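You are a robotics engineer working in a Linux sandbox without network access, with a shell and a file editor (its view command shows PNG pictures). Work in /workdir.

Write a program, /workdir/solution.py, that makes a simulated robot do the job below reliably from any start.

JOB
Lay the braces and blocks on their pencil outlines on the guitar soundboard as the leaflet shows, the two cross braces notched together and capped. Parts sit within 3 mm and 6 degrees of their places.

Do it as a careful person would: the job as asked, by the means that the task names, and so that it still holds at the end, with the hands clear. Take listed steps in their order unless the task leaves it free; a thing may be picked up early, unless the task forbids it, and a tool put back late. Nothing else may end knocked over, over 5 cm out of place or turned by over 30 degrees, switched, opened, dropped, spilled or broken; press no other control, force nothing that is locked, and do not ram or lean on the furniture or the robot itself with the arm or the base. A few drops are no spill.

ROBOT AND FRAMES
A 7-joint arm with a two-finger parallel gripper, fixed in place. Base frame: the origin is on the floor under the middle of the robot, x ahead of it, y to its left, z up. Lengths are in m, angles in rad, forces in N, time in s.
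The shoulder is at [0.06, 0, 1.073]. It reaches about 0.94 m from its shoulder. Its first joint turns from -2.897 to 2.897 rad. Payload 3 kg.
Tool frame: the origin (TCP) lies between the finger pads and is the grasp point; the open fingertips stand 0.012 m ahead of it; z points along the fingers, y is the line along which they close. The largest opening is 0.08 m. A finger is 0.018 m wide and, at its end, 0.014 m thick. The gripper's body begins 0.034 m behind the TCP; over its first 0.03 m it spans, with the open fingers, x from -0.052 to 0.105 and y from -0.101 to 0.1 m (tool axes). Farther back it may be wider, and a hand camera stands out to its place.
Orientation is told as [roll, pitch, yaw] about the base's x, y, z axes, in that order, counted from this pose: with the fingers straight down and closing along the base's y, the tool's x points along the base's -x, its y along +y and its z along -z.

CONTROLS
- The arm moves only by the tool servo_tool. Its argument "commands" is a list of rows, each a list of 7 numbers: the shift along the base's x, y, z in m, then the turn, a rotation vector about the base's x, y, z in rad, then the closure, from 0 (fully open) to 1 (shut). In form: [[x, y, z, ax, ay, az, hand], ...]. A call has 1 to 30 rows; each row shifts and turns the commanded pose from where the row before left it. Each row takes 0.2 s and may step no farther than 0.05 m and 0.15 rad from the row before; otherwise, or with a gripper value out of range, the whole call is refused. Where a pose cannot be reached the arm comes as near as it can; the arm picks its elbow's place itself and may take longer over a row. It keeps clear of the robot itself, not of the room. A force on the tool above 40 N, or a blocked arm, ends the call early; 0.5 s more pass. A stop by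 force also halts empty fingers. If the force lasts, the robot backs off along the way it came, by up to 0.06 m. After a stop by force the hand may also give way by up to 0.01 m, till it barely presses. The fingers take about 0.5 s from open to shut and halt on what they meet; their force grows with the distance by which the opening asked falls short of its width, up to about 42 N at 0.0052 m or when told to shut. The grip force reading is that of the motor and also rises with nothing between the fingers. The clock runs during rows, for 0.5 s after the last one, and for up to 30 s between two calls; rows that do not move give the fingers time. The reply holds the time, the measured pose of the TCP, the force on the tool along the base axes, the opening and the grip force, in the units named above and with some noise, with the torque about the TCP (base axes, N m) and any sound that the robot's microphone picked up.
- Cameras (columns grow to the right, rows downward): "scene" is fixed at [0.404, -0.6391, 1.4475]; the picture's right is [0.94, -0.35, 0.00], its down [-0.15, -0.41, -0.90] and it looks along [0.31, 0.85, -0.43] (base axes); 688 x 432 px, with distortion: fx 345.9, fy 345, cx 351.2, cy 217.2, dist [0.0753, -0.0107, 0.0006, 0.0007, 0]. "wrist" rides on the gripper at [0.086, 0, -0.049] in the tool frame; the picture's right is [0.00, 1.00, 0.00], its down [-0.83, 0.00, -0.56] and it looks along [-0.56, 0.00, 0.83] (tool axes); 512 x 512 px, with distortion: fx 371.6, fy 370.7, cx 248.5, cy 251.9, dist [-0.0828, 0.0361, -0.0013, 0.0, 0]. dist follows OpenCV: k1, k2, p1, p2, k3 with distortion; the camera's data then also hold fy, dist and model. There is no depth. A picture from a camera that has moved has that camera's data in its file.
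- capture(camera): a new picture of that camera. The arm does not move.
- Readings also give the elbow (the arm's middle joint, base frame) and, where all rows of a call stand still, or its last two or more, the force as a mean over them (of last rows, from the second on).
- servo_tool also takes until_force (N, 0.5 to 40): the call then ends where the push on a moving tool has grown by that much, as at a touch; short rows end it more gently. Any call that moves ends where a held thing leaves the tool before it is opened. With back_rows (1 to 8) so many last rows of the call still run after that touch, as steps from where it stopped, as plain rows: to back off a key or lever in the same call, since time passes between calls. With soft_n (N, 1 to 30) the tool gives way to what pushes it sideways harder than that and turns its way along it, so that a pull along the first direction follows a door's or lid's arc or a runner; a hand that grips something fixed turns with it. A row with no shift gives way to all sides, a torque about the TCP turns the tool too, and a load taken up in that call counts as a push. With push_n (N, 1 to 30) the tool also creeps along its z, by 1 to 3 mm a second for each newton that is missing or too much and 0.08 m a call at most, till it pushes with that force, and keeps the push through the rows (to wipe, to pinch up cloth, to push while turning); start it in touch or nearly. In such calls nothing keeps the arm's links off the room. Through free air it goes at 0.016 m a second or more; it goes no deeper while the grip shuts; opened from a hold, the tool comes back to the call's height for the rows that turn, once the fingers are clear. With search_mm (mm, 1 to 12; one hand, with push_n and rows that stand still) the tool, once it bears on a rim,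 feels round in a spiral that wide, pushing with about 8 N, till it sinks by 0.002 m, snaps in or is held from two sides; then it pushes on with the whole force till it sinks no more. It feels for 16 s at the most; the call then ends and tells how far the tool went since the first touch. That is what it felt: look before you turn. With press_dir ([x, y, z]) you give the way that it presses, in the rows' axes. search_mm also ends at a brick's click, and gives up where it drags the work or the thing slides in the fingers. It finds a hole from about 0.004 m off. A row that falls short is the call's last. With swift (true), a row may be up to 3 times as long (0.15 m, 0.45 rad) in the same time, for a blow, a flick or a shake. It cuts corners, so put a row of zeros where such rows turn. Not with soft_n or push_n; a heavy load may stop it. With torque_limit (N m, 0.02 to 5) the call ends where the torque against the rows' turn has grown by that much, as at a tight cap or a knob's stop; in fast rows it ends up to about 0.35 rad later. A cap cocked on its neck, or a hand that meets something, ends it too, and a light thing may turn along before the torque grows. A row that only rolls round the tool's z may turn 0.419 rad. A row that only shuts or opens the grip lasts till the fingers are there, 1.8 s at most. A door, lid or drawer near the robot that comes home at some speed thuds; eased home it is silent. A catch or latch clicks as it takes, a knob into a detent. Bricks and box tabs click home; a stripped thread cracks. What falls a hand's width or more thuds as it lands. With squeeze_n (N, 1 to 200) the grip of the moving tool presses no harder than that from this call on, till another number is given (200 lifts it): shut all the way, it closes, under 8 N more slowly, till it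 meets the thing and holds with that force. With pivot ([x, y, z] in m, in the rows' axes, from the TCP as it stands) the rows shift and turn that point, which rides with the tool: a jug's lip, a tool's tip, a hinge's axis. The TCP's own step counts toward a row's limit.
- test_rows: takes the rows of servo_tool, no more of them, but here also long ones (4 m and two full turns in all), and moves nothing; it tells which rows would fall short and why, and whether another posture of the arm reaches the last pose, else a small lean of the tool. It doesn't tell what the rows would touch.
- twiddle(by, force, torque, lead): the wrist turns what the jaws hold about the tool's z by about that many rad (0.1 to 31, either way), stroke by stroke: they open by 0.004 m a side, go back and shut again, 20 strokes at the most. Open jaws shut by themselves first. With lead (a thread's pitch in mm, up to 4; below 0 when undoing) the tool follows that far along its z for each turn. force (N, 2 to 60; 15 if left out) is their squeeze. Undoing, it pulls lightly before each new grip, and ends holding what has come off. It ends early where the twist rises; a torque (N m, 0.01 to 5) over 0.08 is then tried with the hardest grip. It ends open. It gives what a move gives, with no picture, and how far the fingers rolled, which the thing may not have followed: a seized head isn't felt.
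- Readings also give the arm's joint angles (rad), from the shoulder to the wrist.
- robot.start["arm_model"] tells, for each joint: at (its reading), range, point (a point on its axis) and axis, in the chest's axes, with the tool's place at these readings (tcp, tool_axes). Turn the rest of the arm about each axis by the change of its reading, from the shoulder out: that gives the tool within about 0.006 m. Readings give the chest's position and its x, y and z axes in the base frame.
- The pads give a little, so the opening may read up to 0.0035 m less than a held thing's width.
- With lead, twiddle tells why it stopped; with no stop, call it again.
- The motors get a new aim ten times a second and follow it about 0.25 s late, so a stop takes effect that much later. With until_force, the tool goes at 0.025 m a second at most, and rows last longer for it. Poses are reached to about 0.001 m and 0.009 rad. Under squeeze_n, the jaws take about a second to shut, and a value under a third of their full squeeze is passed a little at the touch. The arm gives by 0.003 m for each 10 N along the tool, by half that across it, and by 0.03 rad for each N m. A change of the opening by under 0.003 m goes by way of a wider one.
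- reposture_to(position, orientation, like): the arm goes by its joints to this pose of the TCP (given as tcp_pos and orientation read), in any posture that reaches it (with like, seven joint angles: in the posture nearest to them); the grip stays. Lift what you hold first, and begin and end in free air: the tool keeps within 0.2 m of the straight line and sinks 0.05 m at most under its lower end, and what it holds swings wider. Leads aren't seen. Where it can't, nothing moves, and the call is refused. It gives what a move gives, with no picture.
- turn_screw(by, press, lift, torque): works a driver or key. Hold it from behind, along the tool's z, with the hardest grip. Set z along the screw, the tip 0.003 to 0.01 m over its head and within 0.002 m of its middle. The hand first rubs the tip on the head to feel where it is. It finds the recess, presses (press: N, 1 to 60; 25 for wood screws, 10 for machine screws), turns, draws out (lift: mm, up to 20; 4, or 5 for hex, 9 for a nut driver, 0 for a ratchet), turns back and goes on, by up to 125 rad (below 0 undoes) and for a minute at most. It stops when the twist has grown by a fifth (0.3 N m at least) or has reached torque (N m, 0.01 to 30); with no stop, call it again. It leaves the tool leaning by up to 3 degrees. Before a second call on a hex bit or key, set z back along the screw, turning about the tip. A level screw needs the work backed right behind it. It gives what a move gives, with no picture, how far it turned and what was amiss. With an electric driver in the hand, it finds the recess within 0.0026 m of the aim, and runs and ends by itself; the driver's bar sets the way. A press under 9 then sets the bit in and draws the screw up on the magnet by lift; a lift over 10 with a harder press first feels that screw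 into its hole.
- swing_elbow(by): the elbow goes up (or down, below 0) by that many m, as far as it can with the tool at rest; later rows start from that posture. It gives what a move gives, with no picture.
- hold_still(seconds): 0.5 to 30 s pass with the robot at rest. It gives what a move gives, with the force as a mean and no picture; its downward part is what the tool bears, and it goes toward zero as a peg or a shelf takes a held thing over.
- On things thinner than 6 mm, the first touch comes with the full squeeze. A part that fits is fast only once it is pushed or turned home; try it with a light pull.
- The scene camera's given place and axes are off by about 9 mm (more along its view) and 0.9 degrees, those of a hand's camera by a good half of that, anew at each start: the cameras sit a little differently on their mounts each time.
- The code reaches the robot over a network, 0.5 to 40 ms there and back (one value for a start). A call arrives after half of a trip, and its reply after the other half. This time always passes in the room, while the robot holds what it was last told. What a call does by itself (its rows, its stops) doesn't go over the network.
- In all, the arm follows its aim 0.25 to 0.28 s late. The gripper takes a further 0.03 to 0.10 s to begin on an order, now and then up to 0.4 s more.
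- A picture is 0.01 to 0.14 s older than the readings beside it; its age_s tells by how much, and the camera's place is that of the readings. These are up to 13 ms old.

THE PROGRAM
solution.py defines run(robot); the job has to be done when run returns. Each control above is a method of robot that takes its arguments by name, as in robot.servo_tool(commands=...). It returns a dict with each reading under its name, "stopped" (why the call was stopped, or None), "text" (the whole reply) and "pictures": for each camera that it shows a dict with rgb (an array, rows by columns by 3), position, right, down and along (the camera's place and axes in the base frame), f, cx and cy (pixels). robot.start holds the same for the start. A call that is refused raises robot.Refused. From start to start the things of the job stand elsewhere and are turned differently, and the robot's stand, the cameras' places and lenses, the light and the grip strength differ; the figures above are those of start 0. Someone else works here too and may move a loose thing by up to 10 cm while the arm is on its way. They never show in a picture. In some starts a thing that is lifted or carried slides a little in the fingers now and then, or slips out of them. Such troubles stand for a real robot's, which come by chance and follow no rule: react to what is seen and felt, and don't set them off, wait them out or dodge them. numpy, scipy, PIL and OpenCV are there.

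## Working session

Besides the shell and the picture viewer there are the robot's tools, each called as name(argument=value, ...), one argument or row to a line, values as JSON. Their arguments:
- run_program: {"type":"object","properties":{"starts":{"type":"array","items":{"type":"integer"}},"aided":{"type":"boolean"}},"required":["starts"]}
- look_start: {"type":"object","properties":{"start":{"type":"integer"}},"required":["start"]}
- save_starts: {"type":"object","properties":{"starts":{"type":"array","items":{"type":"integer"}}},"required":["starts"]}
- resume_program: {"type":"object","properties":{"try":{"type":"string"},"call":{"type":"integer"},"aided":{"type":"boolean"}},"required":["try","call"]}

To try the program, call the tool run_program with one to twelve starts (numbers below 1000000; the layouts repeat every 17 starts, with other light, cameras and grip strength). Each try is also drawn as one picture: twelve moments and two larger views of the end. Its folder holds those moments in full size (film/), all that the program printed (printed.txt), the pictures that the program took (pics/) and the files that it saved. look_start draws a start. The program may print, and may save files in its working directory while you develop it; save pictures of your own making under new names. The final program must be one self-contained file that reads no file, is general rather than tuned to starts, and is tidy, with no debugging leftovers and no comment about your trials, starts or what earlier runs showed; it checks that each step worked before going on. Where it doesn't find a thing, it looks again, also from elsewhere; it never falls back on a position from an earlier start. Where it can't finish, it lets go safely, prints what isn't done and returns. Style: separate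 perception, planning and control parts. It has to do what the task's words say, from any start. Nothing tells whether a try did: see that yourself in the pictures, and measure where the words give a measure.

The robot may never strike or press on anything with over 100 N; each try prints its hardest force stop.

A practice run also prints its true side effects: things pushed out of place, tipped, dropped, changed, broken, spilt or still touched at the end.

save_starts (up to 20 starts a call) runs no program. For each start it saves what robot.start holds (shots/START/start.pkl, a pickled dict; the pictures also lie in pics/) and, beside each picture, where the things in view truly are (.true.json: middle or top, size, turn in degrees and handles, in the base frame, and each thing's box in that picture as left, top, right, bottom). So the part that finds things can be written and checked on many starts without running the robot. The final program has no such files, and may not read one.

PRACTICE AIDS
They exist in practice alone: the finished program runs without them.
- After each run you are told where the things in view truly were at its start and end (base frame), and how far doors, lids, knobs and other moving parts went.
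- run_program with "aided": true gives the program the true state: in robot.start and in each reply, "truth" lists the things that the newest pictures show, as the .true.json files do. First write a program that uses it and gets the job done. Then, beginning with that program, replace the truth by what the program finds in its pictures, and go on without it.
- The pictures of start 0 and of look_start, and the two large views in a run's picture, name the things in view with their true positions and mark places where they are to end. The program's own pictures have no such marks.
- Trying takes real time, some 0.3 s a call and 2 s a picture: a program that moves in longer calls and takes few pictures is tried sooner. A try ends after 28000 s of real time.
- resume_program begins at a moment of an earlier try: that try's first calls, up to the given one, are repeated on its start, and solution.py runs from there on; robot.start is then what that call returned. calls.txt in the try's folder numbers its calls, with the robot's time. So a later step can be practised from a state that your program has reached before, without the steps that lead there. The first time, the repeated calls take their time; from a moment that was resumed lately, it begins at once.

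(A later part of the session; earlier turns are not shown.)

```bash
cd /workdir && cat src/20_camera.py
```

```text
# ======================================================================================
# Perception: cameras, and where the soundboard lies
# ======================================================================================

class View:
    """One picture and the camera's pose; the hand camera's follows from the tool's pose."""

    def __init__(self, picture, tool=None, opening=None):
        self.rgb, self.tool, self.opening = picture["rgb"], tool, opening
        axes = np.array([picture["right"], picture["down"], picture["along"]]).T
        self.pose = frame(picture["position"], axes) if tool is None else tool @ CAMERA_SEAT
        self.focal = np.array([picture["f"], picture.get("fy", picture["f"])])
        self.centre = np.array([picture["cx"], picture["cy"]])
        self.lens = np.array(picture.get("dist", np.zeros(5)), float)
        self.matrix = np.vstack([np.c_[np.diag(self.focal), self.centre], (0, 0, 1)])
        self.clear = np.ones(self.rgb.shape[:2], np.uint8)
        self.smooth, self.masks = cv2.GaussianBlur(np.float32(self.rgb), (0, 0), 0.6), {}
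        if tool is not None:
            self.mask_fingers()

    def project(self, points, pose=None):
        """Pixels (column, row) of these points; what the lens can't see goes far outside."""
        pose = self.pose if pose is None else pose
        local = (np.asarray(points, float) - pose[:3, 3]) @ pose[:3, :3]
        depth = np.maximum(local[..., 2], 1e-3)
        x, y = local[..., 0] / depth, local[..., 1] / depth
        r2 = np.minimum(x * x + y * y, 2.0)
        k1, k2, p1, p2, k3 = self.lens
        radial = 1 + r2 * (k1 + r2 * (k2 + r2 * k3))
        near = r2 < 2.0
        return np.stack([x * radial + near * (2 * p1 * x * y + p2 * (r2 + 2 * x * x)),
                         y * radial + near * (p1 * (r2 + 2 * y * y) + 2 * p2 * x * y)],
                        axis=-1) * self.focal + self.centre

    def mask_fingers(self):
        for side in (1, -1):
            inner = self.opening / 2 - 0.0005
            sections = ((0.013, 0, 0.0155), (-0.012, 0, 0.017), (-0.045, 0.002, 0.03))
            for pair in zip(sections, sections[1:]):
                corners = [(x, side * (inner + y), z) for z, *ys in pair for y in ys
                           for x in (-0.0115, 0.0115)]
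                pixels = self.project(apply(self.tool, corners)).astype(np.float32)
                fill(self.clear, cv2.convexHull(pixels)[:, 0], 0)

    def shows(self, pixels):
        return sample(self.clear, pixels, cv2.INTER_NEAREST, cv2.BORDER_CONSTANT) > 0

    def brightness(self):
        return np.log(self.smooth.sum(axis=2) + 10)

    def sort_colours(self, reference):
        """Soft masks of the materials, by their colours beside that of the soundboard."""
        red, green, blue = np.moveaxis(np.log((self.smooth + 3) / (reference + 3), dtype=np.float32), 2, 0)
        redness, warmth = red - green, green - blue
        felt = ramp(redness, -0.25, -0.4) * ramp(warmth, -0.25, -0.15)
        pale = (np.abs(redness) < 0.05) & (np.abs(warmth) < 0.06) & (green > -0.7)
        backdrop = np.zeros_like(felt)
        for patch in hulls(opened(felt > 0.5, 3), 1500) + hulls(opened(pale, 9), 1500):
            fill(backdrop, patch, 1)
        reddish = ramp(redness - np.minimum(0.7 * warmth + 0.13, 0.28), -0.01, 0.07) * ramp(redness, -0.02, 0.04)
        greyish = backdrop * ramp(redness, -0.38, -0.2) * ramp(warmth + 0.15 * redness, -0.06, -0.11)
        not_red, not_yellow = (1 - widened(opened(vivid & (green > -2.4), 2), 9)
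                               for vivid in (redness > 0.68, warmth + 0.3 * green > 0.62))
        spruce = (ramp(warmth + 0.25 * np.minimum(green + 0.35, 0), 0.13, 0.23) * ramp(redness, -0.2, -0.05)
                  * ramp(redness - 0.2 * warmth, 0.24, 0.18) * ramp(green, -2.2, -1.8) * not_yellow)
        dark = (np.maximum(reddish, greyish) * not_red * ramp(green, -0.25, -0.4)
                * ramp(green, -2.8, -2.4) * ramp(warmth, -0.35, -0.28))
        fringe = widened(opened(dark > 0.7, 3), 7) * widened(felt, 7) * (1 - felt) * (1 - spruce) * (green < -0.8)
        self.masks = {"spruce": spruce, "dark": np.maximum(dark, fringe), "felt": felt,
                      "yellow": ramp(warmth, 0.25, 0.35) * ramp(redness, -0.1, 0),
                      "paper": ramp(green, -0.25, -0.1) * ramp(warmth, -0.06, -0.11)}


def widened(mask, cells):
    return cv2.dilate(mask, np.ones((cells, cells), np.uint8))


def opened(mask, cells):
    kernel = cv2.getStructuringElement(cv2.MORPH_ELLIPSE, (cells, cells))
    return cv2.morphologyEx(mask.astype(np.uint8), cv2.MORPH_OPEN, kernel)


def hulls(mask, least_area):
    """The convex outlines (column, row) of a mask's patches, the largest first."""
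    contours = cv2.findContours(mask.astype(np.uint8), cv2.RETR_EXTERNAL, cv2.CHAIN_APPROX_SIMPLE)[0]
    outlines = sorted(map(cv2.convexHull, contours), key=cv2.contourArea, reverse=True)
    return [outline[:, 0] for outline in outlines if cv2.contourArea(outline) > least_area]


def ramp(values, zero, one):
    return np.clip((values - zero) / (one - zero), 0, 1)


def sample(image, pixels, method=cv2.INTER_LINEAR, border=cv2.BORDER_REPLICATE):
    """The image's values at an array of (column, row) positions."""
    shape = pixels.shape[:-1]
    if not pixels.size:
        return np.zeros(shape + image.shape[2:], image.dtype)
    grid = np.clip(pixels, -1e4, 1e4).astype(np.float32).reshape(shape[0], -1, 2)
    return cv2.remap(image, grid, None, method, borderMode=border).reshape(shape + image.shape[2:])


class Grid:
    """Square cells over a patch of a horizontal frame; rows go with x and columns with y."""

    def __init__(self, pose, x_range, y_range, cell):
        self.pose, self.cell = pose, cell
        self.origin = np.array([x_range[0], y_range[0]])
        self.shape = tuple(int(round((high - low) / cell)) + 1 for low, high in (x_range, y_range))

    def local(self, rows, columns):
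        return np.stack([rows, columns], axis=-1) * self.cell + self.origin

    def points(self, z=0.0):
        return apply(self.pose, at_height(self.local(*np.indices(self.shape)), z))

    def pixels(self, local):
        return ((np.asarray(local)[..., :2] - self.origin) / self.cell)[..., ::-1]

    def patches(self, mask, least_area):
        return [self.local(hull[:, 1], hull[:, 0]) for hull in hulls(mask, least_area / self.cell ** 2)]

    def paint(self, image, polygon, value):
        fill(image, self.pixels(polygon), value)


def match_soundboard(view, around, reach, angles, cell):
    """Best (score, board pose) for the pale guitar shape on its dark workboard."""
    patch = Grid(np.eye(4), *zip(WORKBOARD.min(axis=0), WORKBOARD.max(axis=0)), cell)
    template = np.zeros(patch.shape, np.float32)
    patch.paint(template, SOUNDBOARD, 1)
    patch.paint(template, SOUNDHOLE, 0)
    green = np.log(view.smooth[..., 1] + 10)
    best = (-1.0, around)
    for angle in angles:
        grid = Grid(around @ turn(z=angle), *zip(WORKBOARD.min(axis=0) - reach,
                                                 WORKBOARD.max(axis=0) + reach), cell)
        pixels = view.project(grid.points())
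        image = np.where(view.shows(pixels), sample(green, pixels), np.median(green))
        scores = cv2.matchTemplate(image.astype(np.float32), template, cv2.TM_CCOEFF_NORMED)
        scores[cv2.matchTemplate(image.astype(np.float32), template - template.mean(),
                                 cv2.TM_CCORR) < 0.05 * template.size] = -1
        row, column = np.unravel_index(scores.argmax(), scores.shape)
        if scores[row, column] > best[0]:
            best = (scores[row, column], grid.pose @ shift(row * cell - reach, column * cell - reach))
    return best


def find_soundboard(view, around, reach):
    _, rough = match_soundboard(view, around, reach, np.radians(np.arange(0, 360, 10)), 0.008)
    return match_soundboard(view, rough, 0.016, np.radians(np.arange(-8, 8.1, 1)), 0.002)


def peak_offsets(response):
    """Per row: the index of the greatest value, refined by a parabola, and whether it is inside."""
    top = response.argmax(axis=1)
    inside = (top > 0) & (top < response.shape[1] - 1)
    top = np.clip(top, 1, response.shape[1] - 2)
    before, at, after = (response[np.arange(len(top)), top + i] for i in (-1, 0, 1))
    return top + np.clip((before - after) / (2 * (before + after - 2 * at) - 1e-9), -1, 1), inside


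def find_marks(view, board, polygons, reach, pencil):
    """Find pencil lines, or edges that are bright on their left, near where they should be.

    Gives their points in the board frame, the pixels found and the directions across.
    """
    points, directions = (at_height(np.vstack(a), 0) for a in
                          zip(*(along_outline(p, 0.008) for p in polygons)))
    pixels = view.project(apply(board, points))
    along = unit(view.project(apply(board, points + MM * directions)) - pixels)
    across = along[:, ::-1] * (-1, 1)
    steps = np.arange(-reach - 2, reach + 2.01, 0.25)
    line = pixels[:, None] + across[:, None] * steps[:, None]
    brightness = view.brightness()
    values = np.mean([sample(brightness, line + along[:, None] * t, cv2.INTER_CUBIC)
                      for t in (-1.5, 0, 1.5)], axis=0)
    if pencil:
        response, least = (values[:, :-16] + values[:, 16:]) / 2 - values[:, 8:-8], 0.05
    else:
        response, least = values[:, :-16] - values[:, 16:], 0.45
    index, inside = peak_offsets(response)
    good = inside & (response.max(axis=1) > least) & view.shows(line).all(axis=1)
    return points[good], (pixels + across * (index * 0.25 - reach)[:, None])[good], across[good]


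def sight_board(view, board):
    """The board's pose as this one view has it, from its rim and pencil lines; None if unclear."""
    rim = [SOUNDBOARD, SOUNDHOLE[::-1]]
    outlines = [placed_outline(place, shape.footprint) for shape, place in PLACES if shape is not CAP]
    for polygons, reach, slack in ((rim, 24, 0.003), (rim, 8, 0.01), (outlines, 3, 0.05), (outlines, 1.5, 0.05)):
        points, found, across = find_marks(view, board, polygons, reach, polygons is outlines)
        if len(points) < (30 if polygons is rim else 150):
            return None

        def residuals(step):
            return ((view.project(apply(board @ twist(step), points)) - found) * across).sum(axis=1)

        step = robust_fit(residuals, np.zeros(6), [0.02, 0.02, 0.02, slack, slack, 0.05], 0.3)
        error, board = np.median(np.abs(residuals(step))), board @ twist(step)
    return board if error < 0.3 else None


class Calibration:
    """The hand camera's true seat and the board's pose, from the pencil drawing in several views."""

    def __init__(self, views, board):
        self.seat, self.board = CAMERA_SEAT, board
        for _ in range(2):
            sightings = []
            for view in views:
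                view.pose = view.tool @ self.seat
                seen = sight_board(view, self.board)
                if seen is not None:
                    sightings.append((view.tool, inverse(seen) @ view.pose))
            self.count = len(sightings)
            if self.count < 3:
                return

            def poses(values):
                return CAMERA_SEAT @ twist(values[:6]), board @ shift(*values[6:9]) @ turn(z=values[9])

            def residuals(values):
                seat, trial = poses(values)
                slips = [inverse(tool) @ trial @ camera @ inverse(seat) for tool, camera in sightings]
                return np.concatenate([np.r_[slip[:3, 3], 0.2 * rotation_vector(slip)] for slip in slips])

            self.seat, self.board = poses(robust_fit(residuals, np.zeros(10), [0.05] * 10, 0.5 * MM, rounds=6))
        face = Grid(self.board, (-0.08, 0.08), (-0.17, 0), 0.004).points().reshape(-1, 3)
        self.colour = np.median(np.vstack([sample(v.smooth, v.project(face))[v.shows(v.project(face))]
                                           for v in views]), axis=0)

    def correct(self, view):
        view.pose = view.tool @ self.seat
        view.sort_colours(self.colour)
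        return view
```

```bash
cd /workdir && cat src/30_parts.py
```

```text
# ======================================================================================
# Perception: the parts
# ======================================================================================

@dataclass(eq=False)
class Part:
    shape: Shape
    pose: np.ndarray
    fit: float = 0.0        # how well the pictures bear out its outline, from 0 to 1
    seen: float = 0.0       # how many whole outlines' worth the pictures show
    sure: bool = False      # whether close views have told it from the shapes that look like it

    @property
    def middle(self):
        return apply(self.pose, self.shape.middle)

    @property
    def corners(self):
        return apply(self.pose, self.shape.corners)

    @property
    def level(self):
        """A frame in the part's middle, with z up and x along its longest level side."""
        spans = self.pose[:2, :3] * self.shape.size
        x, y = spans[:, np.linalg.norm(spans, axis=0).argmax()]
        return shift(*self.middle) @ turn(z=np.arctan2(y, x))

    def ray_depths(self, eye, points, margin):
        """Where the rays from eye meet the part's box (1 at the points); inf where they miss."""
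        start = apply(inverse(self.pose), eye) - self.shape.middle
        steps = (points - eye) @ self.pose[:3, :3] + 1e-12
        half = np.sign(steps) * (self.shape.size / 2 + margin)
        entry, leave = ((-half - start) / steps).max(axis=1), ((half - start) / steps).min(axis=1)
        return np.where(entry < leave, entry, np.inf)

    def silhouette(self, view, image, value):
        pixels = view.project(self.corners)
        if np.abs(pixels - view.centre).max() < 1.3 * view.focal[0]:
            for face in self.shape.faces:
                fill(image, pixels[face], value)


def visible_edges(part, view, others, spacing):
    """Sample the edges of the part's faces that look toward the camera.

    Gives points, their pixels, the outward directions in the picture, whether each is on
    the outline or a crease, and how many pixels of plain face lie beside it.
    """
    shape, eye, corners = part.shape, view.pose[:3, 3], part.corners
    normals = shape.normals @ part.pose[:3, :3].T
    anchors = corners[[face[0] for face in shape.faces]]
    facing = (normals * unit(eye - anchors)).sum(axis=1)
    first, second, own, beside = shape.edges.T
    crease = facing[beside] > 0
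    keep = (facing[own] > 0) & ~(crease & ((own > beside) | ((normals[own] * normals[beside]).sum(axis=1) > 0.5)))
    lengths = np.linalg.norm(corners[second] - corners[first], axis=1)
    counts = keep * np.ceil(lengths / spacing).astype(int)
    edge = np.repeat(np.arange(len(counts)), counts)
    share = (np.arange(len(edge)) - np.repeat(np.cumsum(counts) - counts, counts) + 1) / (counts[edge] + 1)
    along = (corners[second] - corners[first])[edge]
    points, along = corners[first][edge] + share[:, None] * along, unit(along)
    pixels = view.project(points)
    outward = unit(view.project(points + 0.1 * MM * along) - pixels)[:, ::-1] * (-1, 1)
    room = np.full(len(edge), np.inf)
    for faces, counted in ((own[edge], True), (beside[edge], crease[edge])):
        inward = np.cross(normals[faces], along)
        depth = np.abs(inward @ part.pose[:3, :3]) @ shape.size
        width = np.abs(((view.project(points + 0.1 * MM * inward) - pixels) * outward).sum(axis=1))
        room = np.where(counted, np.minimum(room, width * depth / (0.1 * MM)), room)
    good = view.shows(pixels + 3 * outward) & view.shows(pixels - 3 * outward)
    for other in others:
        depths = other.ray_depths(eye, points, 0.7 * MM)
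        good &= depths > (1e6 if other.shape.tone == shape.tone else 0.99)
    return points[good], pixels[good], outward[good], ~crease[edge][good], room[good]


def measure_edges(part, view, others, reach, sharp):
    """Search the picture across the part's edges.

    Gives the points, how far out each edge was found (pixels, nan where not) and the pixels
    per metre of motion.  The plain search follows the wood's colour; the sharp one finds the
    steepest step, also along creases.
    """
    spacing = float(np.clip(part.shape.size[0] / 40, 1.2 * MM, 3 * MM))
    points, pixels, outward, outline, room = visible_edges(part, view, others, spacing)
    keep = room > 3 if sharp else outline
    points, pixels, outward, outline = points[keep], pixels[keep], outward[keep], outline[keep]
    if not len(points):
        return points, np.zeros(0), points
    steps = np.arange(-reach - 2.5, reach + 2.6, 0.5)
    line = pixels[:, None] + outward[:, None] * steps[:, None]
    wood = ndimage.uniform_filter1d(sample(view.masks[part.shape.tone], line), 3, axis=1)
    response = wood[:, 2:-8] - wood[:, 8:-2]
    least = 0.3
    if sharp:
        colours = sample(view.smooth, line, cv2.INTER_CUBIC)
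        steepness = np.linalg.norm(colours[:, 4:-6] - colours[:, 6:-4], axis=2)
        gate = np.where(outline, response.max(axis=1) > least, True)
        response = steepness * gate[:, None] * np.where(outline[:, None], np.clip(response / least, 0, 1), 1)
        least = 5.0
    else:
        response = response * (1 - 0.3 * np.abs(steps[5:-5]) / reach)
    index, inside = peak_offsets(response)
    offsets = np.where(inside & (response.max(axis=1) > least), index * 0.5 - reach, np.nan)
    slopes = np.stack([((view.project(points + 0.1 * MM * axis) - pixels) * outward).sum(axis=1)
                       for axis in np.eye(3)], axis=1) / (0.1 * MM)
    return points, offsets, slopes


FREE = np.array([0.02, 0.02, 0.02, 0.3, 0.3, 0.3])
NO_ROLL = FREE * (1, 1, 1, 1e-4, 1, 1)
RESTING = FREE * (1, 1, 1e-4, 1e-4, 1e-4, 1)


def fit_part(part, views, others, slack, reaches, sharp=False, axes=None):
    """Move the part till its edges lie on those in the pictures.

    slack tells how freely it shifts along and turns about the axes (its level frame by
    default); reaches are the search distances in pixels, one for each round.
    """
    part = Part(part.shape, part.pose)
    others = [o for o in others if np.linalg.norm(o.middle - part.middle)
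              < (o.shape.size[0] + part.shape.size[0]) / 2 + 0.07]
    views = [v for v in views if v.shows(v.project(np.vstack([part.corners, part.middle]))).any()]
    pivot = part.level if axes is None else axes
    start, values = part.pose, np.zeros(7)
    stiffness = 1 / np.square(np.r_[slack, 0.05])
    for reach in reaches:
        found = [measure_edges(part, view, others, reach, sharp) for view in views]
        if not sum(np.isfinite(offsets).sum() for _, offsets, _ in found) > 8:
            return part
        points, offsets, slopes = (np.concatenate(a) for a in zip(*found))
        good = np.isfinite(offsets)
        points, offsets = apply(inverse(pivot), points[good]), offsets[good]
        slopes = slopes[good] @ pivot[:3, :3]
        slopes = np.c_[slopes, np.cross(points - values[:3], slopes), np.ones(len(points))]
        step = -values * (np.arange(7) == 6)
        for spread in np.maximum(np.array([0.6, 0.3, 0.15]) * reach, 0.35 if sharp else 0.7):
            errors = offsets - values[6] - slopes @ step
            weights = 1 / (spread ** 2 + errors ** 2)
            step += np.linalg.solve(slopes.T @ (slopes * weights[:, None]) + np.diag(stiffness),
                                    slopes.T @ (weights * errors) - stiffness * (values + step))
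        values += step
        part.pose = pivot @ twist(values[:6]) @ inverse(pivot) @ start
    return judge(part, views, others)


def judge(part, views, others):
    """Set how well the pictures bear out the part's outline, and how much of it they show."""
    offsets = np.concatenate([measure_edges(part, view, others, 4, False)[1] for view in views] + [[]])
    if len(offsets) > 8:
        swell = np.clip(np.median(np.nan_to_num(offsets)), -0.7, 0.7)
        part.fit = np.nan_to_num(np.exp(-np.square((offsets - swell) / 1.5))).mean()
        part.seen = len(offsets) * np.clip(part.shape.size[0] / 40, 1.2 * MM, 3 * MM) / (2 * part.shape.size[:2].sum())
    return part


def set_level(part, bench, within):
    """The part laid exactly flat on the surface under it; None if it is too far from that."""
    axes = part.pose[:3, :3]
    top = axes[:, np.abs(axes[2]).argmax()]
    pose = shift(*part.middle) @ turn(*np.cross(top * np.sign(top[2]), UP)) @ shift(*-part.middle) @ part.pose
    local = apply(inverse(bench.board) @ pose, part.shape.skin(0.005))
    surfaces = set(bench.ground_at(local).tolist())
    if part.shape in RISERS and np.isclose(max(surfaces), MAT_Z):
        surfaces.add(RISER_Z)
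    if part.shape is CAP:
        surfaces.add(LAP_Z)
    drop = min((local[:, 2].min() - z for z in surfaces), key=abs)
    if max(part.shape.distance(pose, part.pose), abs(drop)) > within:
        return None
    return Part(part.shape, shift(z=-drop) @ pose, part.fit, part.seen)


def crispness(part, views, others):
    """How closely the steepest steps in the pictures follow the part's edges, from 0 to 1."""
    offsets = np.concatenate([measure_edges(part, view, others, 2.5, True)[1] for view in views] + [[]])
    return np.nan_to_num(np.exp(-np.square(offsets + 0.3))).sum() / max(len(offsets), 20)


def identify(part, views, others, bench):
    """Measure a part in close views, trying each stance of each shape that it may be taken for.

    The fit of the part that is returned is its crispness.
    """
    slack = FREE if part.shape in BLOCKS else NO_ROLL
    shapes = next((group for group in LOOKALIKES if part.shape in group and not part.sure), [part.shape])
    rough = fit_part(part, views, others, slack, (14, 10, 6))
    upright = min((rough.pose @ part.shape.turned(axes) for axes in QUARTER_TURNS),
                  key=lambda pose: np.abs(pose - rough.level)[:3, :3].sum())
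    options = []
    for shape in shapes:
        for stance in shape.stances:
            guess = Part(shape, upright @ shift(*part.shape.middle - shape.middle) @ stance)
            guess = fit_part(guess, views, others, slack, (10, 6, 4))
            for start, freedom, favour in ((guess, FREE, 0), (set_level(guess, bench, 4.5 * MM), RESTING, 0.15)):
                if start:
                    option = fit_part(start, views, others, freedom, (4, 3, 2, 1.5), sharp=True)
                    option.fit = crispness(option, views, others)
                    options.append((option.fit + favour, option))
    best = max(options, key=lambda option: option[0])[1]
    if best.shape in NOTCHES and not part.sure:
        best.shape = max(NOTCHES, key=lambda shape: crispness(Part(NOTCHES[shape], best.pose), views, others))
    return best


def overhead(views, grid, name, heights, known=()):
    """For each cell: the best share of views that show this colour at one height, and that height.

    What known parts hide counts for nothing; the share is nan where no view shows the cell.
    """
    layers = []
    for view in views:
        hidden = np.zeros_like(view.clear)
        for part in known:
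            part.silhouette(view, hidden, 1)
        clear = view.clear * (1 - widened(hidden, 5))
        layer = np.dstack([view.masks[name] * clear, clear]).astype(np.float32)
        layers.append(cv2.undistort(layer, view.matrix, view.lens))
    best, height = np.full(grid.shape, -1, np.float32), np.zeros(grid.shape, np.float32)
    for z in heights:
        cells = np.array([[0, grid.cell, grid.origin[0]], [grid.cell, 0, grid.origin[1]], [0, 0, z], [0, 0, 1]])
        total = sum(cv2.warpPerspective(layer, view.matrix @ (inverse(view.pose) @ grid.pose @ cells)[:3],
                                        grid.shape[::-1], flags=cv2.INTER_LINEAR | cv2.WARP_INVERSE_MAP)
                    for view, layer in zip(views, layers))
        share = np.where(total[..., 1] > 0.9, total[..., 0] / (total[..., 1] + 0.2), -1)
        height[share > best] = z
        best = np.maximum(best, share)
    return np.where(best < 0, np.nan, best), height


def longest_bar(points):
    """The points (x, y, z) that make the longest straight bar among these."""
    best = np.zeros(len(points), bool)
    for angle in np.radians(np.arange(0, 180, 1.5)):
        across = points[:, :2] @ (-np.sin(angle), np.cos(angle))
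        counts, edges = np.histogram(across, np.arange(across.min(), across.max() + 0.004, 0.002))
        band = np.abs(across - edges[np.convolve(counts, np.ones(4))[2:len(counts) + 2].argmax()] - 0.002) < 0.01
        if band.sum() > best.sum():
            best = band
    return points[best]


def guesses(shape, points, ground, lenient):
    """Poses in which this shape could be the blob of points (in the board frame)."""
    centre = points.mean(axis=0)
    x, y = np.linalg.eigh(np.cov(points[:, :2].T))[1][:, 1]
    axes = shift(*centre[:2]) @ turn(z=np.arctan2(y, x))
    local = apply(inverse(axes), points)
    low, high = local[:, 0].min(), local[:, 0].max()
    for stance in shape.stances:
        length, width, height = np.abs(stance[:3, :3]) @ shape.size
        spare, stance = high - low - length, shift(*-shape.middle) @ stance
        if shape in BLOCKS:
            if -0.02 < spare < 0.05:
                for angle in np.radians(np.arange(0, 180, 30)):
                    yield axes @ shift(z=ground(centre[:2]) + height / 2) @ turn(z=angle) @ stance
            continue
        if -0.012 < spare < 0.02:
            middles = [(low + high) / 2]
        elif lenient and spare > -0.6 * length:
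            middles = [low + length / 2, high - length / 2]
        else:
            continue
        rise, level = np.polyfit(local[:, 0], local[:, 2], 1) if length > 0.1 else (0, centre[2])
        for middle, angle in itertools.product(middles, (0, np.pi) if shape is PLATE else (0,)):
            yield (axes @ shift(middle, 0, level + rise * middle) @ turn(y=-np.arctan(rise))
                   @ turn(z=angle) @ stance)


def find_parts(views, bench, wanted, known, least=0.4):
    """Find as many of the wanted shapes as the views show, apart from the known parts."""
    wanted, found, grid = list(wanted), [], bench.search_grid
    for lenient in (False, True, True):
        options = []
        for tone in {shape.tone for shape in wanted}:
            share, height = overhead(views, grid, tone, np.arange(-0.021, 0.018, 0.003), known + found)
            wood = (share > 0.68) & bench.searched()
            bridged = cv2.morphologyEx(wood.astype(np.uint8), cv2.MORPH_CLOSE, np.ones((15, 15))) > 0
            labels, count = ndimage.label(wood | bridged & np.isnan(share), np.ones((3, 3)))
            for rows, columns in ndimage.value_indices(labels * wood, ignore_value=0).values():
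                points = np.c_[grid.local(rows, columns), height[rows, columns]]
                if len(points) < 15:
                    continue
                points = longest_bar(points) if tone == "spruce" else points
                for shape in {shape for shape in wanted if shape.tone == tone}:
                    slack = FREE if shape in BLOCKS else NO_ROLL
                    for guess in guesses(shape, points, bench.ground_at, lenient):
                        part = fit_part(Part(shape, grid.pose @ guess), views, known + found, slack, (10, 6, 4))
                        if part.fit > 0.33:
                            part = fit_part(part, views, known + found, slack, (4, 3, 2), sharp=True)
                            part.fit = crispness(part, views, known + found)
                            options.append(part)
        for part in sorted(options, key=lambda p: -p.fit):
            if (part.fit > least and part.seen > 0.6 and part.shape in wanted and bench.bears(part)
                    and not any(overlap(part, other) for other in known + found)):
                wanted.remove(part.shape)
                found.append(part)
    return found


def overlap(part, other):
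    """Whether two parts claim the same room."""
    small, large = sorted((part, other), key=lambda p: p.shape.size.prod())
    spine = np.outer(np.linspace(-0.45, 0.45, 19), small.shape.size * (1, 0, 0)) + small.shape.middle
    local = apply(inverse(large.pose) @ small.pose, spine) - large.shape.middle
    return (np.abs(local) < large.shape.size / 2 + 0.001).all(axis=1).mean() > 0.3
```

```bash
cd /workdir && cat src/40_bench.py src/50_reach.py
```

```text
# ======================================================================================
# Perception: the bench that the parts lie on
# ======================================================================================

def enclosing_box(points):
    """The level pose and size of the smallest rectangle round these points, long side along x."""
    centre, size, angle = cv2.minAreaRect(np.float32(points / MM))
    return (shift(*np.array(centre) * MM) @ turn(z=np.radians(angle + 90 * (size[1] > size[0]))),
            np.sort(size)[::-1] * MM)


def find_leaflet(views, grid):
    """The middle of the leaflet's foot in the board frame, x toward its back; None if unseen."""
    paper = np.nan_to_num(overhead(views, grid, "paper", [BENCH_Z])[0])
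    best, foot = 0.25, None
    for angle in np.radians(np.arange(-40, 40.1, 1)):
        turned = Grid(turn(z=angle), (0.05, 0.45), (-0.6, 0.6), 0.003)
        image = sample(paper, grid.pixels(turned.points()), border=cv2.BORDER_CONSTANT)
        band = cv2.blur(image, (round(LEAFLET_WIDTH / turned.cell), 3))
        scores = band[4:] - band[:-4]
        row, column = np.unravel_index(scores.argmax(), scores.shape)
        if scores[row, column] > best:
            best, foot = scores[row, column], turned.pose @ shift(*turned.local(row + 2, column))
    return foot


class Bench:
    """Heights of all that stays put (mats, workboard, tray, leaflet), in the board frame."""

    def __init__(self, board, views=()):
        self.board = board
        self.grid = Grid(board, (-0.45, 0.6), (-0.9, 0.9), 0.001)
        self.search_grid = Grid(board, (-0.3, 0.42), (-0.78, 0.78), 0.0015)
        self.ground = np.full(self.grid.shape, BENCH_Z, np.float32)
        self.mats, self.risers = [], []
        for polygon, z in [(WORKBOARD, WORKBOARD_Z), (SOUNDBOARD, 0), (SOUNDHOLE, WORKBOARD_Z),
                           *((clamp, CLAMP_Z) for clamp in CLAMPS)]:
            self.grid.paint(self.ground, polygon, z)
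        if views:
            self.add_mats(views)
            self.add_tray(views)
            self.add_leaflet(views)

    def add_mats(self, views):
        felt = overhead(views, self.search_grid, "felt", [MAT_Z])[0] > 0.5
        felt = cv2.morphologyEx(opened(felt, 5), cv2.MORPH_CLOSE, np.ones((19, 19)))
        self.mats = [enclosing_box(patch)[0] for patch in self.search_grid.patches(felt, 0.03)]
        for mat in self.mats:
            self.grid.paint(self.ground, placed_outline(mat, rectangle(*MAT_SIZE)), MAT_Z)

    def add_tray(self, views):
        yellow = overhead(views, self.search_grid, "yellow", [TRAY_Z - 0.003])[0] > 0.6
        for patch in self.search_grid.patches(opened(yellow, 25), 0.005):
            pose, size = enclosing_box(patch)
            self.grid.paint(self.ground, placed_outline(pose, rectangle(*size + 0.004)), TRAY_Z)

    def add_leaflet(self, views):
        self.leaflet = find_leaflet(views, self.search_grid)
        if self.leaflet is not None:
            for back in np.arange(-0.004, LEAFLET_HEIGHT / LEAFLET_SLOPE, 0.002):
                slab = rectangle(LEAFLET_DEPTH - back, LEAFLET_WIDTH + 0.02, x=(LEAFLET_DEPTH + back) / 2)
                self.grid.paint(self.ground, placed_outline(self.leaflet, slab), BENCH_Z + LEAFLET_SLOPE * (back + 0.008))

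    def add_riser(self, riser):
        if not any(overlap(riser, other) for other in self.risers):
            self.risers.append(riser)
            self.grid.paint(self.ground, placed_outline(inverse(self.board) @ riser.pose, riser.shape.footprint), RISER_Z)

    def note_riser_under(self, part):
        """Enter the block under a thin part that lies raised over a mat."""
        pose = inverse(self.board) @ part.pose
        if part.shape in RISERS and pose[2, 2] > 0.999 and abs(pose[2, 3] - RISER_Z) < 0.5 * MM:
            self.add_riser(Part(RISERS[part.shape], part.pose @ shift(z=MAT_Z - RISER_Z)))

    def ground_at(self, local):
        return sample(self.ground, self.grid.pixels(np.atleast_2d(local)), cv2.INTER_NEAREST).squeeze()

    def bears(self, part):
        """Whether the part neither sinks into the bench nor floats far over it."""
        local = apply(inverse(self.board) @ part.pose, part.shape.skin(0.01))
        clearance = local[:, 2] - self.ground_at(local)
        return np.percentile(clearance, 5) > -0.006 and clearance.min() < 0.02

    def searched(self):
        """The cells of the search grid in which a part can lie."""
        cells = self.search_grid.local(*np.indices(self.search_grid.shape))
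        return self.ground_at(cells) < TRAY_Z - MM
# ======================================================================================
# Planning: what the arm reaches, and where to look from
# ======================================================================================

def azimuth(point):
    return np.arctan2(point[1] - SHOULDER[1], point[0] - SHOULDER[0])


def heading_and_lean(tool):
    """The tool's turn about the vertical, as the wrist unwinds it, and its lean after that."""
    axes = tool @ FINGERS_DOWN
    middle = azimuth(tool[:3, 3]) + np.pi / 4
    heading = middle + wrap(np.arctan2(axes[1, 0] - axes[0, 1], axes[0, 0] + axes[1, 1]) - middle)
    return heading, rotation_vector(turn(z=-heading) @ axes)


def tool_pose(position, heading, lean=(0, 0, 0)):
    return shift(*position) @ turn(z=heading) @ turn(*lean) @ FINGERS_DOWN


def between(start, end, step=0.045, angle=0.13):
    """Tool poses on the straight way from start (left out) to end."""
    (first, lean_first), (last, lean_last) = heading_and_lean(start), heading_and_lean(end)
    swing = np.hypot(last - first, np.linalg.norm(lean_last - lean_first))
    count = int(np.ceil(max(np.linalg.norm(end[:3, 3] - start[:3, 3]) / step, swing / angle, 1e-6)))
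    return [tool_pose(start[:3, 3] + t * (end[:3, 3] - start[:3, 3]), first + t * (last - first),
                      lean_first + t * (lean_last - lean_first))
            for t in np.arange(1, count + 1) / count]


class Kinematics:
    """The arm's joints for a tool pose, in its plain posture: elbow up and forearm untwisted."""

    LOW = np.array([-2.6, -1.5, -0.1, 0.62, -1.5, 0.2, -3.55])
    HIGH = np.array([2.6, 1.6, 0.1, 2.98, 1.5, 2.8, 2.0])

    def __init__(self, start):
        model, chest = start["arm_model"], np.array(start["chest position"])
        self.zero, self.axes = np.array(model["at"]), unit(np.array(model["axis"]))
        self.points = chest + model["point"]
        self.tool = frame(chest + model["tcp"], np.array(model["tool_axes"]).T)

    def forward(self, joints):
        moved, axes, points = np.eye(4), [], []
        for axis, point, change in zip(self.axes, self.points, joints - self.zero):
            axes.append(moved[:3, :3] @ axis)
            points.append(apply(moved, point))
            spin = cv2.Rodrigues(axis * change)[0]
            moved = moved @ frame(point - spin @ point, spin)
        tool, axes = moved @ self.tool, np.array(axes)
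        return tool, np.c_[np.cross(axes, tool[:3, 3] - points), axes].T

    def solve(self, tool):
        """The joint angles, or None where the plain posture doesn't get there."""
        if not 0.15 < np.linalg.norm(tool[:3, 3] - 0.207 * tool[:3, 2] - SHOULDER) < 0.81:
            return None
        bearing = azimuth(tool[:3, 3])
        joints = np.array([bearing, 0.4, 0, 1.8, 0, 1.0, bearing - heading_and_lean(tool)[0]])
        free = [0, 1, 3, 4, 5, 6]
        for _ in range(14):
            reached, slopes = self.forward(joints)
            gap = np.r_[tool[:3, 3] - reached[:3, 3], rotation_vector(tool @ inverse(reached))]
            if np.abs(gap).max() < 0.002:
                return joints
            slopes = slopes[:, free]
            step = np.linalg.solve(slopes.T @ slopes + 1e-4 * np.eye(6), slopes.T @ gap)
            joints[free] += step * min(1, 0.6 / np.abs(step).max())
            joints = np.clip(joints, self.LOW, self.HIGH)
        return None

    def reaches(self, *tools):
        return all(self.solve(tool) is not None for tool in tools)


def viewpoints(eye, target, heading):
    """Tool poses that put the camera at eye, aimed at target; the handiest first."""
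    axis = unit(np.asarray(target) - eye)
    right = unit(np.cross(axis, (0.8, 0.6, 0.0)) if abs(axis[2]) > 0.9 else np.cross(axis, UP))
    camera = frame(eye, np.array([right, np.cross(axis, right), axis]).T)
    tools = [camera @ turn(z=roll) @ inverse(CAMERA_SEAT) for roll in np.arange(0, 2 * np.pi, np.pi / 8)]
    costs = [abs(turned - heading) + 2 * np.linalg.norm(lean) for turned, lean in map(heading_and_lean, tools)]
    return [tools[i] for i in np.argsort(costs) if tools[i][2, 2] < -0.6]


def aimed_at(target, distance, heading, pitch):
    """The tool pose whose camera sees target from this distance."""
    tool = tool_pose((0, 0, 0), heading, (0, pitch, 0))
    return shift(*(target - apply(tool @ CAMERA_SEAT, (0, 0, distance)))) @ tool
```

```bash
cd /workdir && cat src/55_room.py
```

```text
# ======================================================================================
# Planning: clearances, routes and grasps
# ======================================================================================

def box_points(x_range, y_range, z_range, spacing):
    """Points on the surface of a box."""
    ticks = [np.linspace(low, high, int(abs(high - low) / spacing) + 2) for low, high in (x_range, y_range, z_range)]
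    points = np.stack(np.meshgrid(*ticks, indexing="ij"), axis=-1)
    outer = np.ones(points.shape[:3], bool)
    outer[1:-1, 1:-1, 1:-1] = False
    return points[outer]


@functools.cache
def finger_points(shut, opening):
    """The room (tool frame) that the fingers need between two openings."""
    tip = box_points((-0.0095, 0.0095), (shut / 2 + 0.001, opening / 2 + 0.0155), (-0.010, FINGERTIP), 0.003)
    root = box_points((-0.013, 0.013), (shut / 2 + 0.001, opening / 2 + 0.028), (-0.034, -0.012), 0.005)
    return np.vstack([tip, root, tip * (1, -1, 1), root * (1, -1, 1)])


HAND_BODY = np.vstack([box_points((-0.056, 0.109), (-0.105, 0.105), (-0.07, -0.034), 0.006),
                       box_points((-0.06, 0.06), (-0.06, 0.06), (-0.26, -0.07), 0.015)])


class Room:
    """A height map of the bench with the parts on it."""

    def __init__(self, bench, parts):
        self.bench, self.heights = bench, bench.ground.copy()
        self.to_board = inverse(bench.board)
        for part in parts:
            local = apply(self.to_board @ part.pose, part.shape.skin(0.7 * MM))
            np.maximum.at(self.heights, self.cells(local), local[:, 2])

    def cells(self, local):
        grid = self.bench.grid
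        return tuple(np.clip(np.round((local[:, :2] - grid.origin) / grid.cell).astype(int),
                             0, np.array(grid.shape) - 1).T)

    def gap(self, pose, points):
        """How far the points, given in this pose's frame, can sink before one of them touches."""
        local = apply(self.to_board @ pose, points)
        return (local[:, 2] - self.heights[self.cells(local)]).min()

    def admits(self, tool, shut, opening):
        return self.gap(tool, finger_points(shut, opening)) > 0.7 * MM and self.gap(tool, HAND_BODY) > 3 * MM


def plan_route(arm, room, start, goal, points, margin):
    """Tool poses from start to goal: up, across and down, as low as the margin allows.

    points (tool frame) are all that moves with the tool.  None if no route is in reach.
    """
    first, last = heading_and_lean(start), heading_and_lean(goal)
    middle = apply(room.bench.board, (-0.02, 0, start[2, 3] - room.bench.board[2, 3]))
    detours = [[], [tool_pose(goal[:3, 3], *first)], [tool_pose(start[:3, 3], *last)],
               [tool_pose(middle, *first), tool_pose(middle, *last)],
               [tool_pose(middle, first[0]), tool_pose(middle, last[0])]]
    routes = []
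    for number, detour in enumerate(detours):
        stops = [start, *detour, goal]
        swept = [start] + [p for a, b in zip(stops, stops[1:]) for p in between(a, b, 0.012, 0.06)]
        height = max([p[2, 3] + margin - gap for p in swept if (gap := room.gap(p, points)) < margin], default=0)
        route = [shift(z=max(0, height - p[2, 3])) @ p for p in stops]
        routes.append((max(height, min(start[2, 3], goal[2, 3])) + 0.01 * number, route))
    for _, route in sorted(routes, key=lambda option: option[0]):
        if arm.reaches(*(p for a, b in zip(route, route[1:]) for p in between(a, b, 0.08, 0.35))):
            return route + [goal]
    return None


@dataclass
class Move:
    """A part, how the tool holds it, and where it is then laid down."""
    part: Part
    hold: np.ndarray        # the tool's pose in the part's frame
    goal: np.ndarray
    width: float
    opening: float
    cost: float


RELEASE_GAP = 0.005
EASY = 4.5                  # the cost up to which a move is made without looking for a better way


@functools.cache
def holds(shape):
    """The ways to hold an upright part, the best first: (cost, width, tool poses from deep to shallow)."""
    options = []
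    for quarter in range(4):
        span, width = np.roll(shape.size[:2], quarter)
        if width > 0.06:
            continue
        offsets = [0] if shape in BLOCKS else [u for u in np.arange(-0.14, 0.141, 0.01) if abs(u) < max(span / 2 - 0.012, MM)]
        for offset in offsets:
            axes = turn(z=quarter * np.pi / 2) @ shift(offset)
            x, y, z = apply(inverse(axes), shape.skin(0.001)).T
            top = min(z[(np.abs(x) < 0.005) & (side * y > width / 2 - 0.2 * MM)].max(initial=0) for side in (1, -1))
            for lean in np.radians(np.arange(-75, 76, 5) if shape in BLOCKS else (0, -10, 10, -20, 20, -30, -40)):
                if shape in BLOCKS:
                    tools = [shift(z=top - depth) @ turn(y=lean) for depth in (0.011, 0.007, 0.003, 0.016, 0.022)]
                else:
                    tools = [shift(z=tip + 0.0095 * abs(np.sin(lean))) @ turn(y=lean) @ shift(z=FINGERTIP)
                             for tip in np.arange(max(MM, 0.2 * top - 0.5 * MM), top - 2.4 * MM, 1.2 * MM)]
                tools = [axes @ tool @ FINGERS_DOWN for tool in tools]
                cost = 6 * abs(lean) + abs(offset) / 0.015 + quarter % 2 * (0.5 if shape in BLOCKS else 3)
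                options.append((cost, width, [t for t in tools if apply(inverse(t), shape.corners)[:, 2].min() > -0.03]))
    return sorted(options, key=lambda option: option[0])


def plan_grasp(arm, room, part, goal, limit=np.inf):
    """The best move that fits the part both where it lies and at its goal, or None.

    The room must not hold the part itself.
    """
    shape, best = part.shape, None
    twins = [twin for twin in shape.twins if (part.pose @ twin)[2, 2] > -0.45]
    for cost, width, depths in holds(shape):
        if cost >= limit:
            break
        for twin, spare in itertools.product(twins, (0.012, 0.007)):
            opening = min(width + spare, FULL_OPENING)
            for depth, hold in enumerate(depths):
                pick, place = part.pose @ twin @ hold, goal @ hold
                if pick[2, 2] > -0.2 or abs(pick[2, 1]) > 0.45:
                    break
                if room.admits(pick, width, opening) and room.admits(place, width, width + RELEASE_GAP):
                    total = (cost + 0.1 * depth + (spare < 0.01) + 3 * (1 + pick[2, 2]) + 2 * abs(pick[2, 1])
                             + 0.1 * sum(abs(heading_and_lean(t)[0] - azimuth(t[:3, 3]) - 0.6) for t in (pick, place)))
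                    if total < limit and arm.reaches(pick, shift(z=0.06) @ pick, place, shift(z=0.05) @ place):
                        best, limit = Move(part, twin @ hold, goal @ inverse(twin), width, opening, total), total
                    break
    return best


def free_spots(room, shape, stance, parts, count):
    """Poses in this stance on bare felt, the roomiest first and spread over the headings."""
    bench, spots = room.bench, []
    taken = np.vstack([apply(inverse(bench.board) @ p.pose, p.shape.skin(0.02))[:, :2] for p in parts]
                      + [along_outline(WORKBOARD, 0.02)[0]])
    length, width, height = np.abs(stance[:3, :3]) @ shape.size
    around = box_points((-length / 2 - 0.006, length / 2 + 0.006), (-width / 2 - 0.012, width / 2 + 0.012), (0, 0.001), 0.004)
    foot = rectangle(min(length, 0.1 + 0.3 * length), width)
    for mat, x, y, quarter in itertools.product(bench.mats, np.arange(-0.12, 0.121, 0.03),
                                                np.arange(-0.075, 0.076, 0.015), range(8)):
        on_mat = shift(x, y, MAT_Z) @ turn(z=quarter * np.pi / 4)
        spot = bench.board @ mat @ on_mat
        if (np.abs(placed_outline(on_mat, foot)) < MAT_SIZE / 2 - 0.012).all() and room.gap(spot, around) > -0.5 * MM:
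            clear = np.linalg.norm(placed_outline(mat @ on_mat, foot)[:, None] - taken, axis=2).min()
            spots.append((clear, quarter, spot @ shift(z=height / 2) @ shift(*-shape.middle) @ stance))
    chosen = []
    for _, quarter, pose in sorted(spots, key=lambda spot: -spot[0]):
        if not any(quarter == q and np.linalg.norm(pose[:3, 3] - p[:3, 3]) < 0.06 for q, p in chosen):
            chosen.append((quarter, pose))
    return [pose for _, pose in chosen[:count]]


def plan_parking(arm, bench, parts, part, suits=lambda pose: True):
    """A move that sets the part upright on bare felt, in a pose that suits what is to follow."""
    others = [other for other in parts if other is not part]
    room, best = Room(bench, others), None
    for rank, spot in enumerate(free_spots(room, part.shape, np.eye(4), others, 48)):
        if best and rank % 8 == 0:
            break
        move = plan_grasp(arm, room, part, spot, best.cost - 0.3 if best else np.inf)
        if move and suits(spot):
            best = move
    return best


def plan_move(arm, bench, parts, loose, part, goal):
    """The next move toward the goal: straight there, by way of the felt, or of a part in the way."""
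    others = [other for other in parts if other is not part]
    room = Room(bench, others)
    neighbours = [other for other in loose if other is not part]
    for other in neighbours:
        if Room(bench, [other]).gap(goal @ shift(z=0.5 * MM), widened_skin(part.shape)) < 0:
            return plan_parking(arm, bench, parts, other)
    direct = plan_grasp(arm, room, part, goal)
    if direct and direct.cost < EASY:
        return direct
    for other in sorted(neighbours, key=lambda p: np.linalg.norm(p.middle - part.middle)):
        if (other.shape in BLOCKS or not direct) and min(np.linalg.norm(other.middle[:2] - p[:2])
                                                         for p in (part.middle, goal[:3, 3])) < 0.2:
            freed = Room(bench, [p for p in others if p is not other])
            if plan_grasp(arm, freed, part, goal, EASY if direct else np.inf):
                move = plan_parking(arm, bench, parts, other)
                if move:
                    return move
    if direct and part.shape is not UPPER and (direct.goal @ direct.hold)[2, 2] < -0.8:
        return direct
    return plan_parking(arm, bench, parts, part,
                        lambda spot: plan_grasp(arm, room, Part(part.shape, spot), goal, EASY)) or direct


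def widened_skin(shape):
    return (shape.skin(0.002) - shape.middle) * (1 + np.array([0.003, 0.003, 0]) / shape.size) + shape.middle


def plan_view(arm, room, start, eye, target, points):
    """A route to a tool pose whose camera is at eye, or near it, and aimed at target."""
    outward = unit((eye - SHOULDER) * (1, 1, 0))
    for out, up in sorted(itertools.product(np.arange(-0.3, 0.16, 0.03), (0, 0.04, 0.08)), key=lambda o: np.hypot(*o)):
        for tool in viewpoints(eye + out * outward + up * UP, target, heading_and_lean(start)[0]):
            if room.gap(tool, points) > 0.025 and arm.reaches(tool):
                route = plan_route(arm, room, start, tool, points, 0.025)
                if route:
                    return route
    return None


def centred(part, tool):
    """The part's pose once the pads have shut on it and lined it up between them."""
    axes = part.pose[:3, :3]
    across = axes[:, np.abs(tool[:3, 1] @ axes).argmax()]
    across = across * np.sign(across @ tool[:3, 1])
    pivot = tool[:3, 3] + across * ((part.middle - tool[:3, 3]) @ across)
    return shift(*tool[:3, 3]) @ turn(*np.cross(across, tool[:3, 1])) @ shift(*-pivot) @ part.pose


def lies_at(part, goal, within):
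    """Whether the part's middle is this near to the goal's, and it is hardly turned against it."""
    gap = part.middle - apply(goal, part.shape.middle)
    turned = min(np.linalg.norm(rotation_vector(inverse(goal) @ part.pose @ twin)) for twin in part.shape.twins)
    return (np.hypot(*gap[:2]) < within and abs(gap[2]) < 2 * MM
            and turned < min(0.03 * within / MM, 3 * within / part.shape.size[0]))
```

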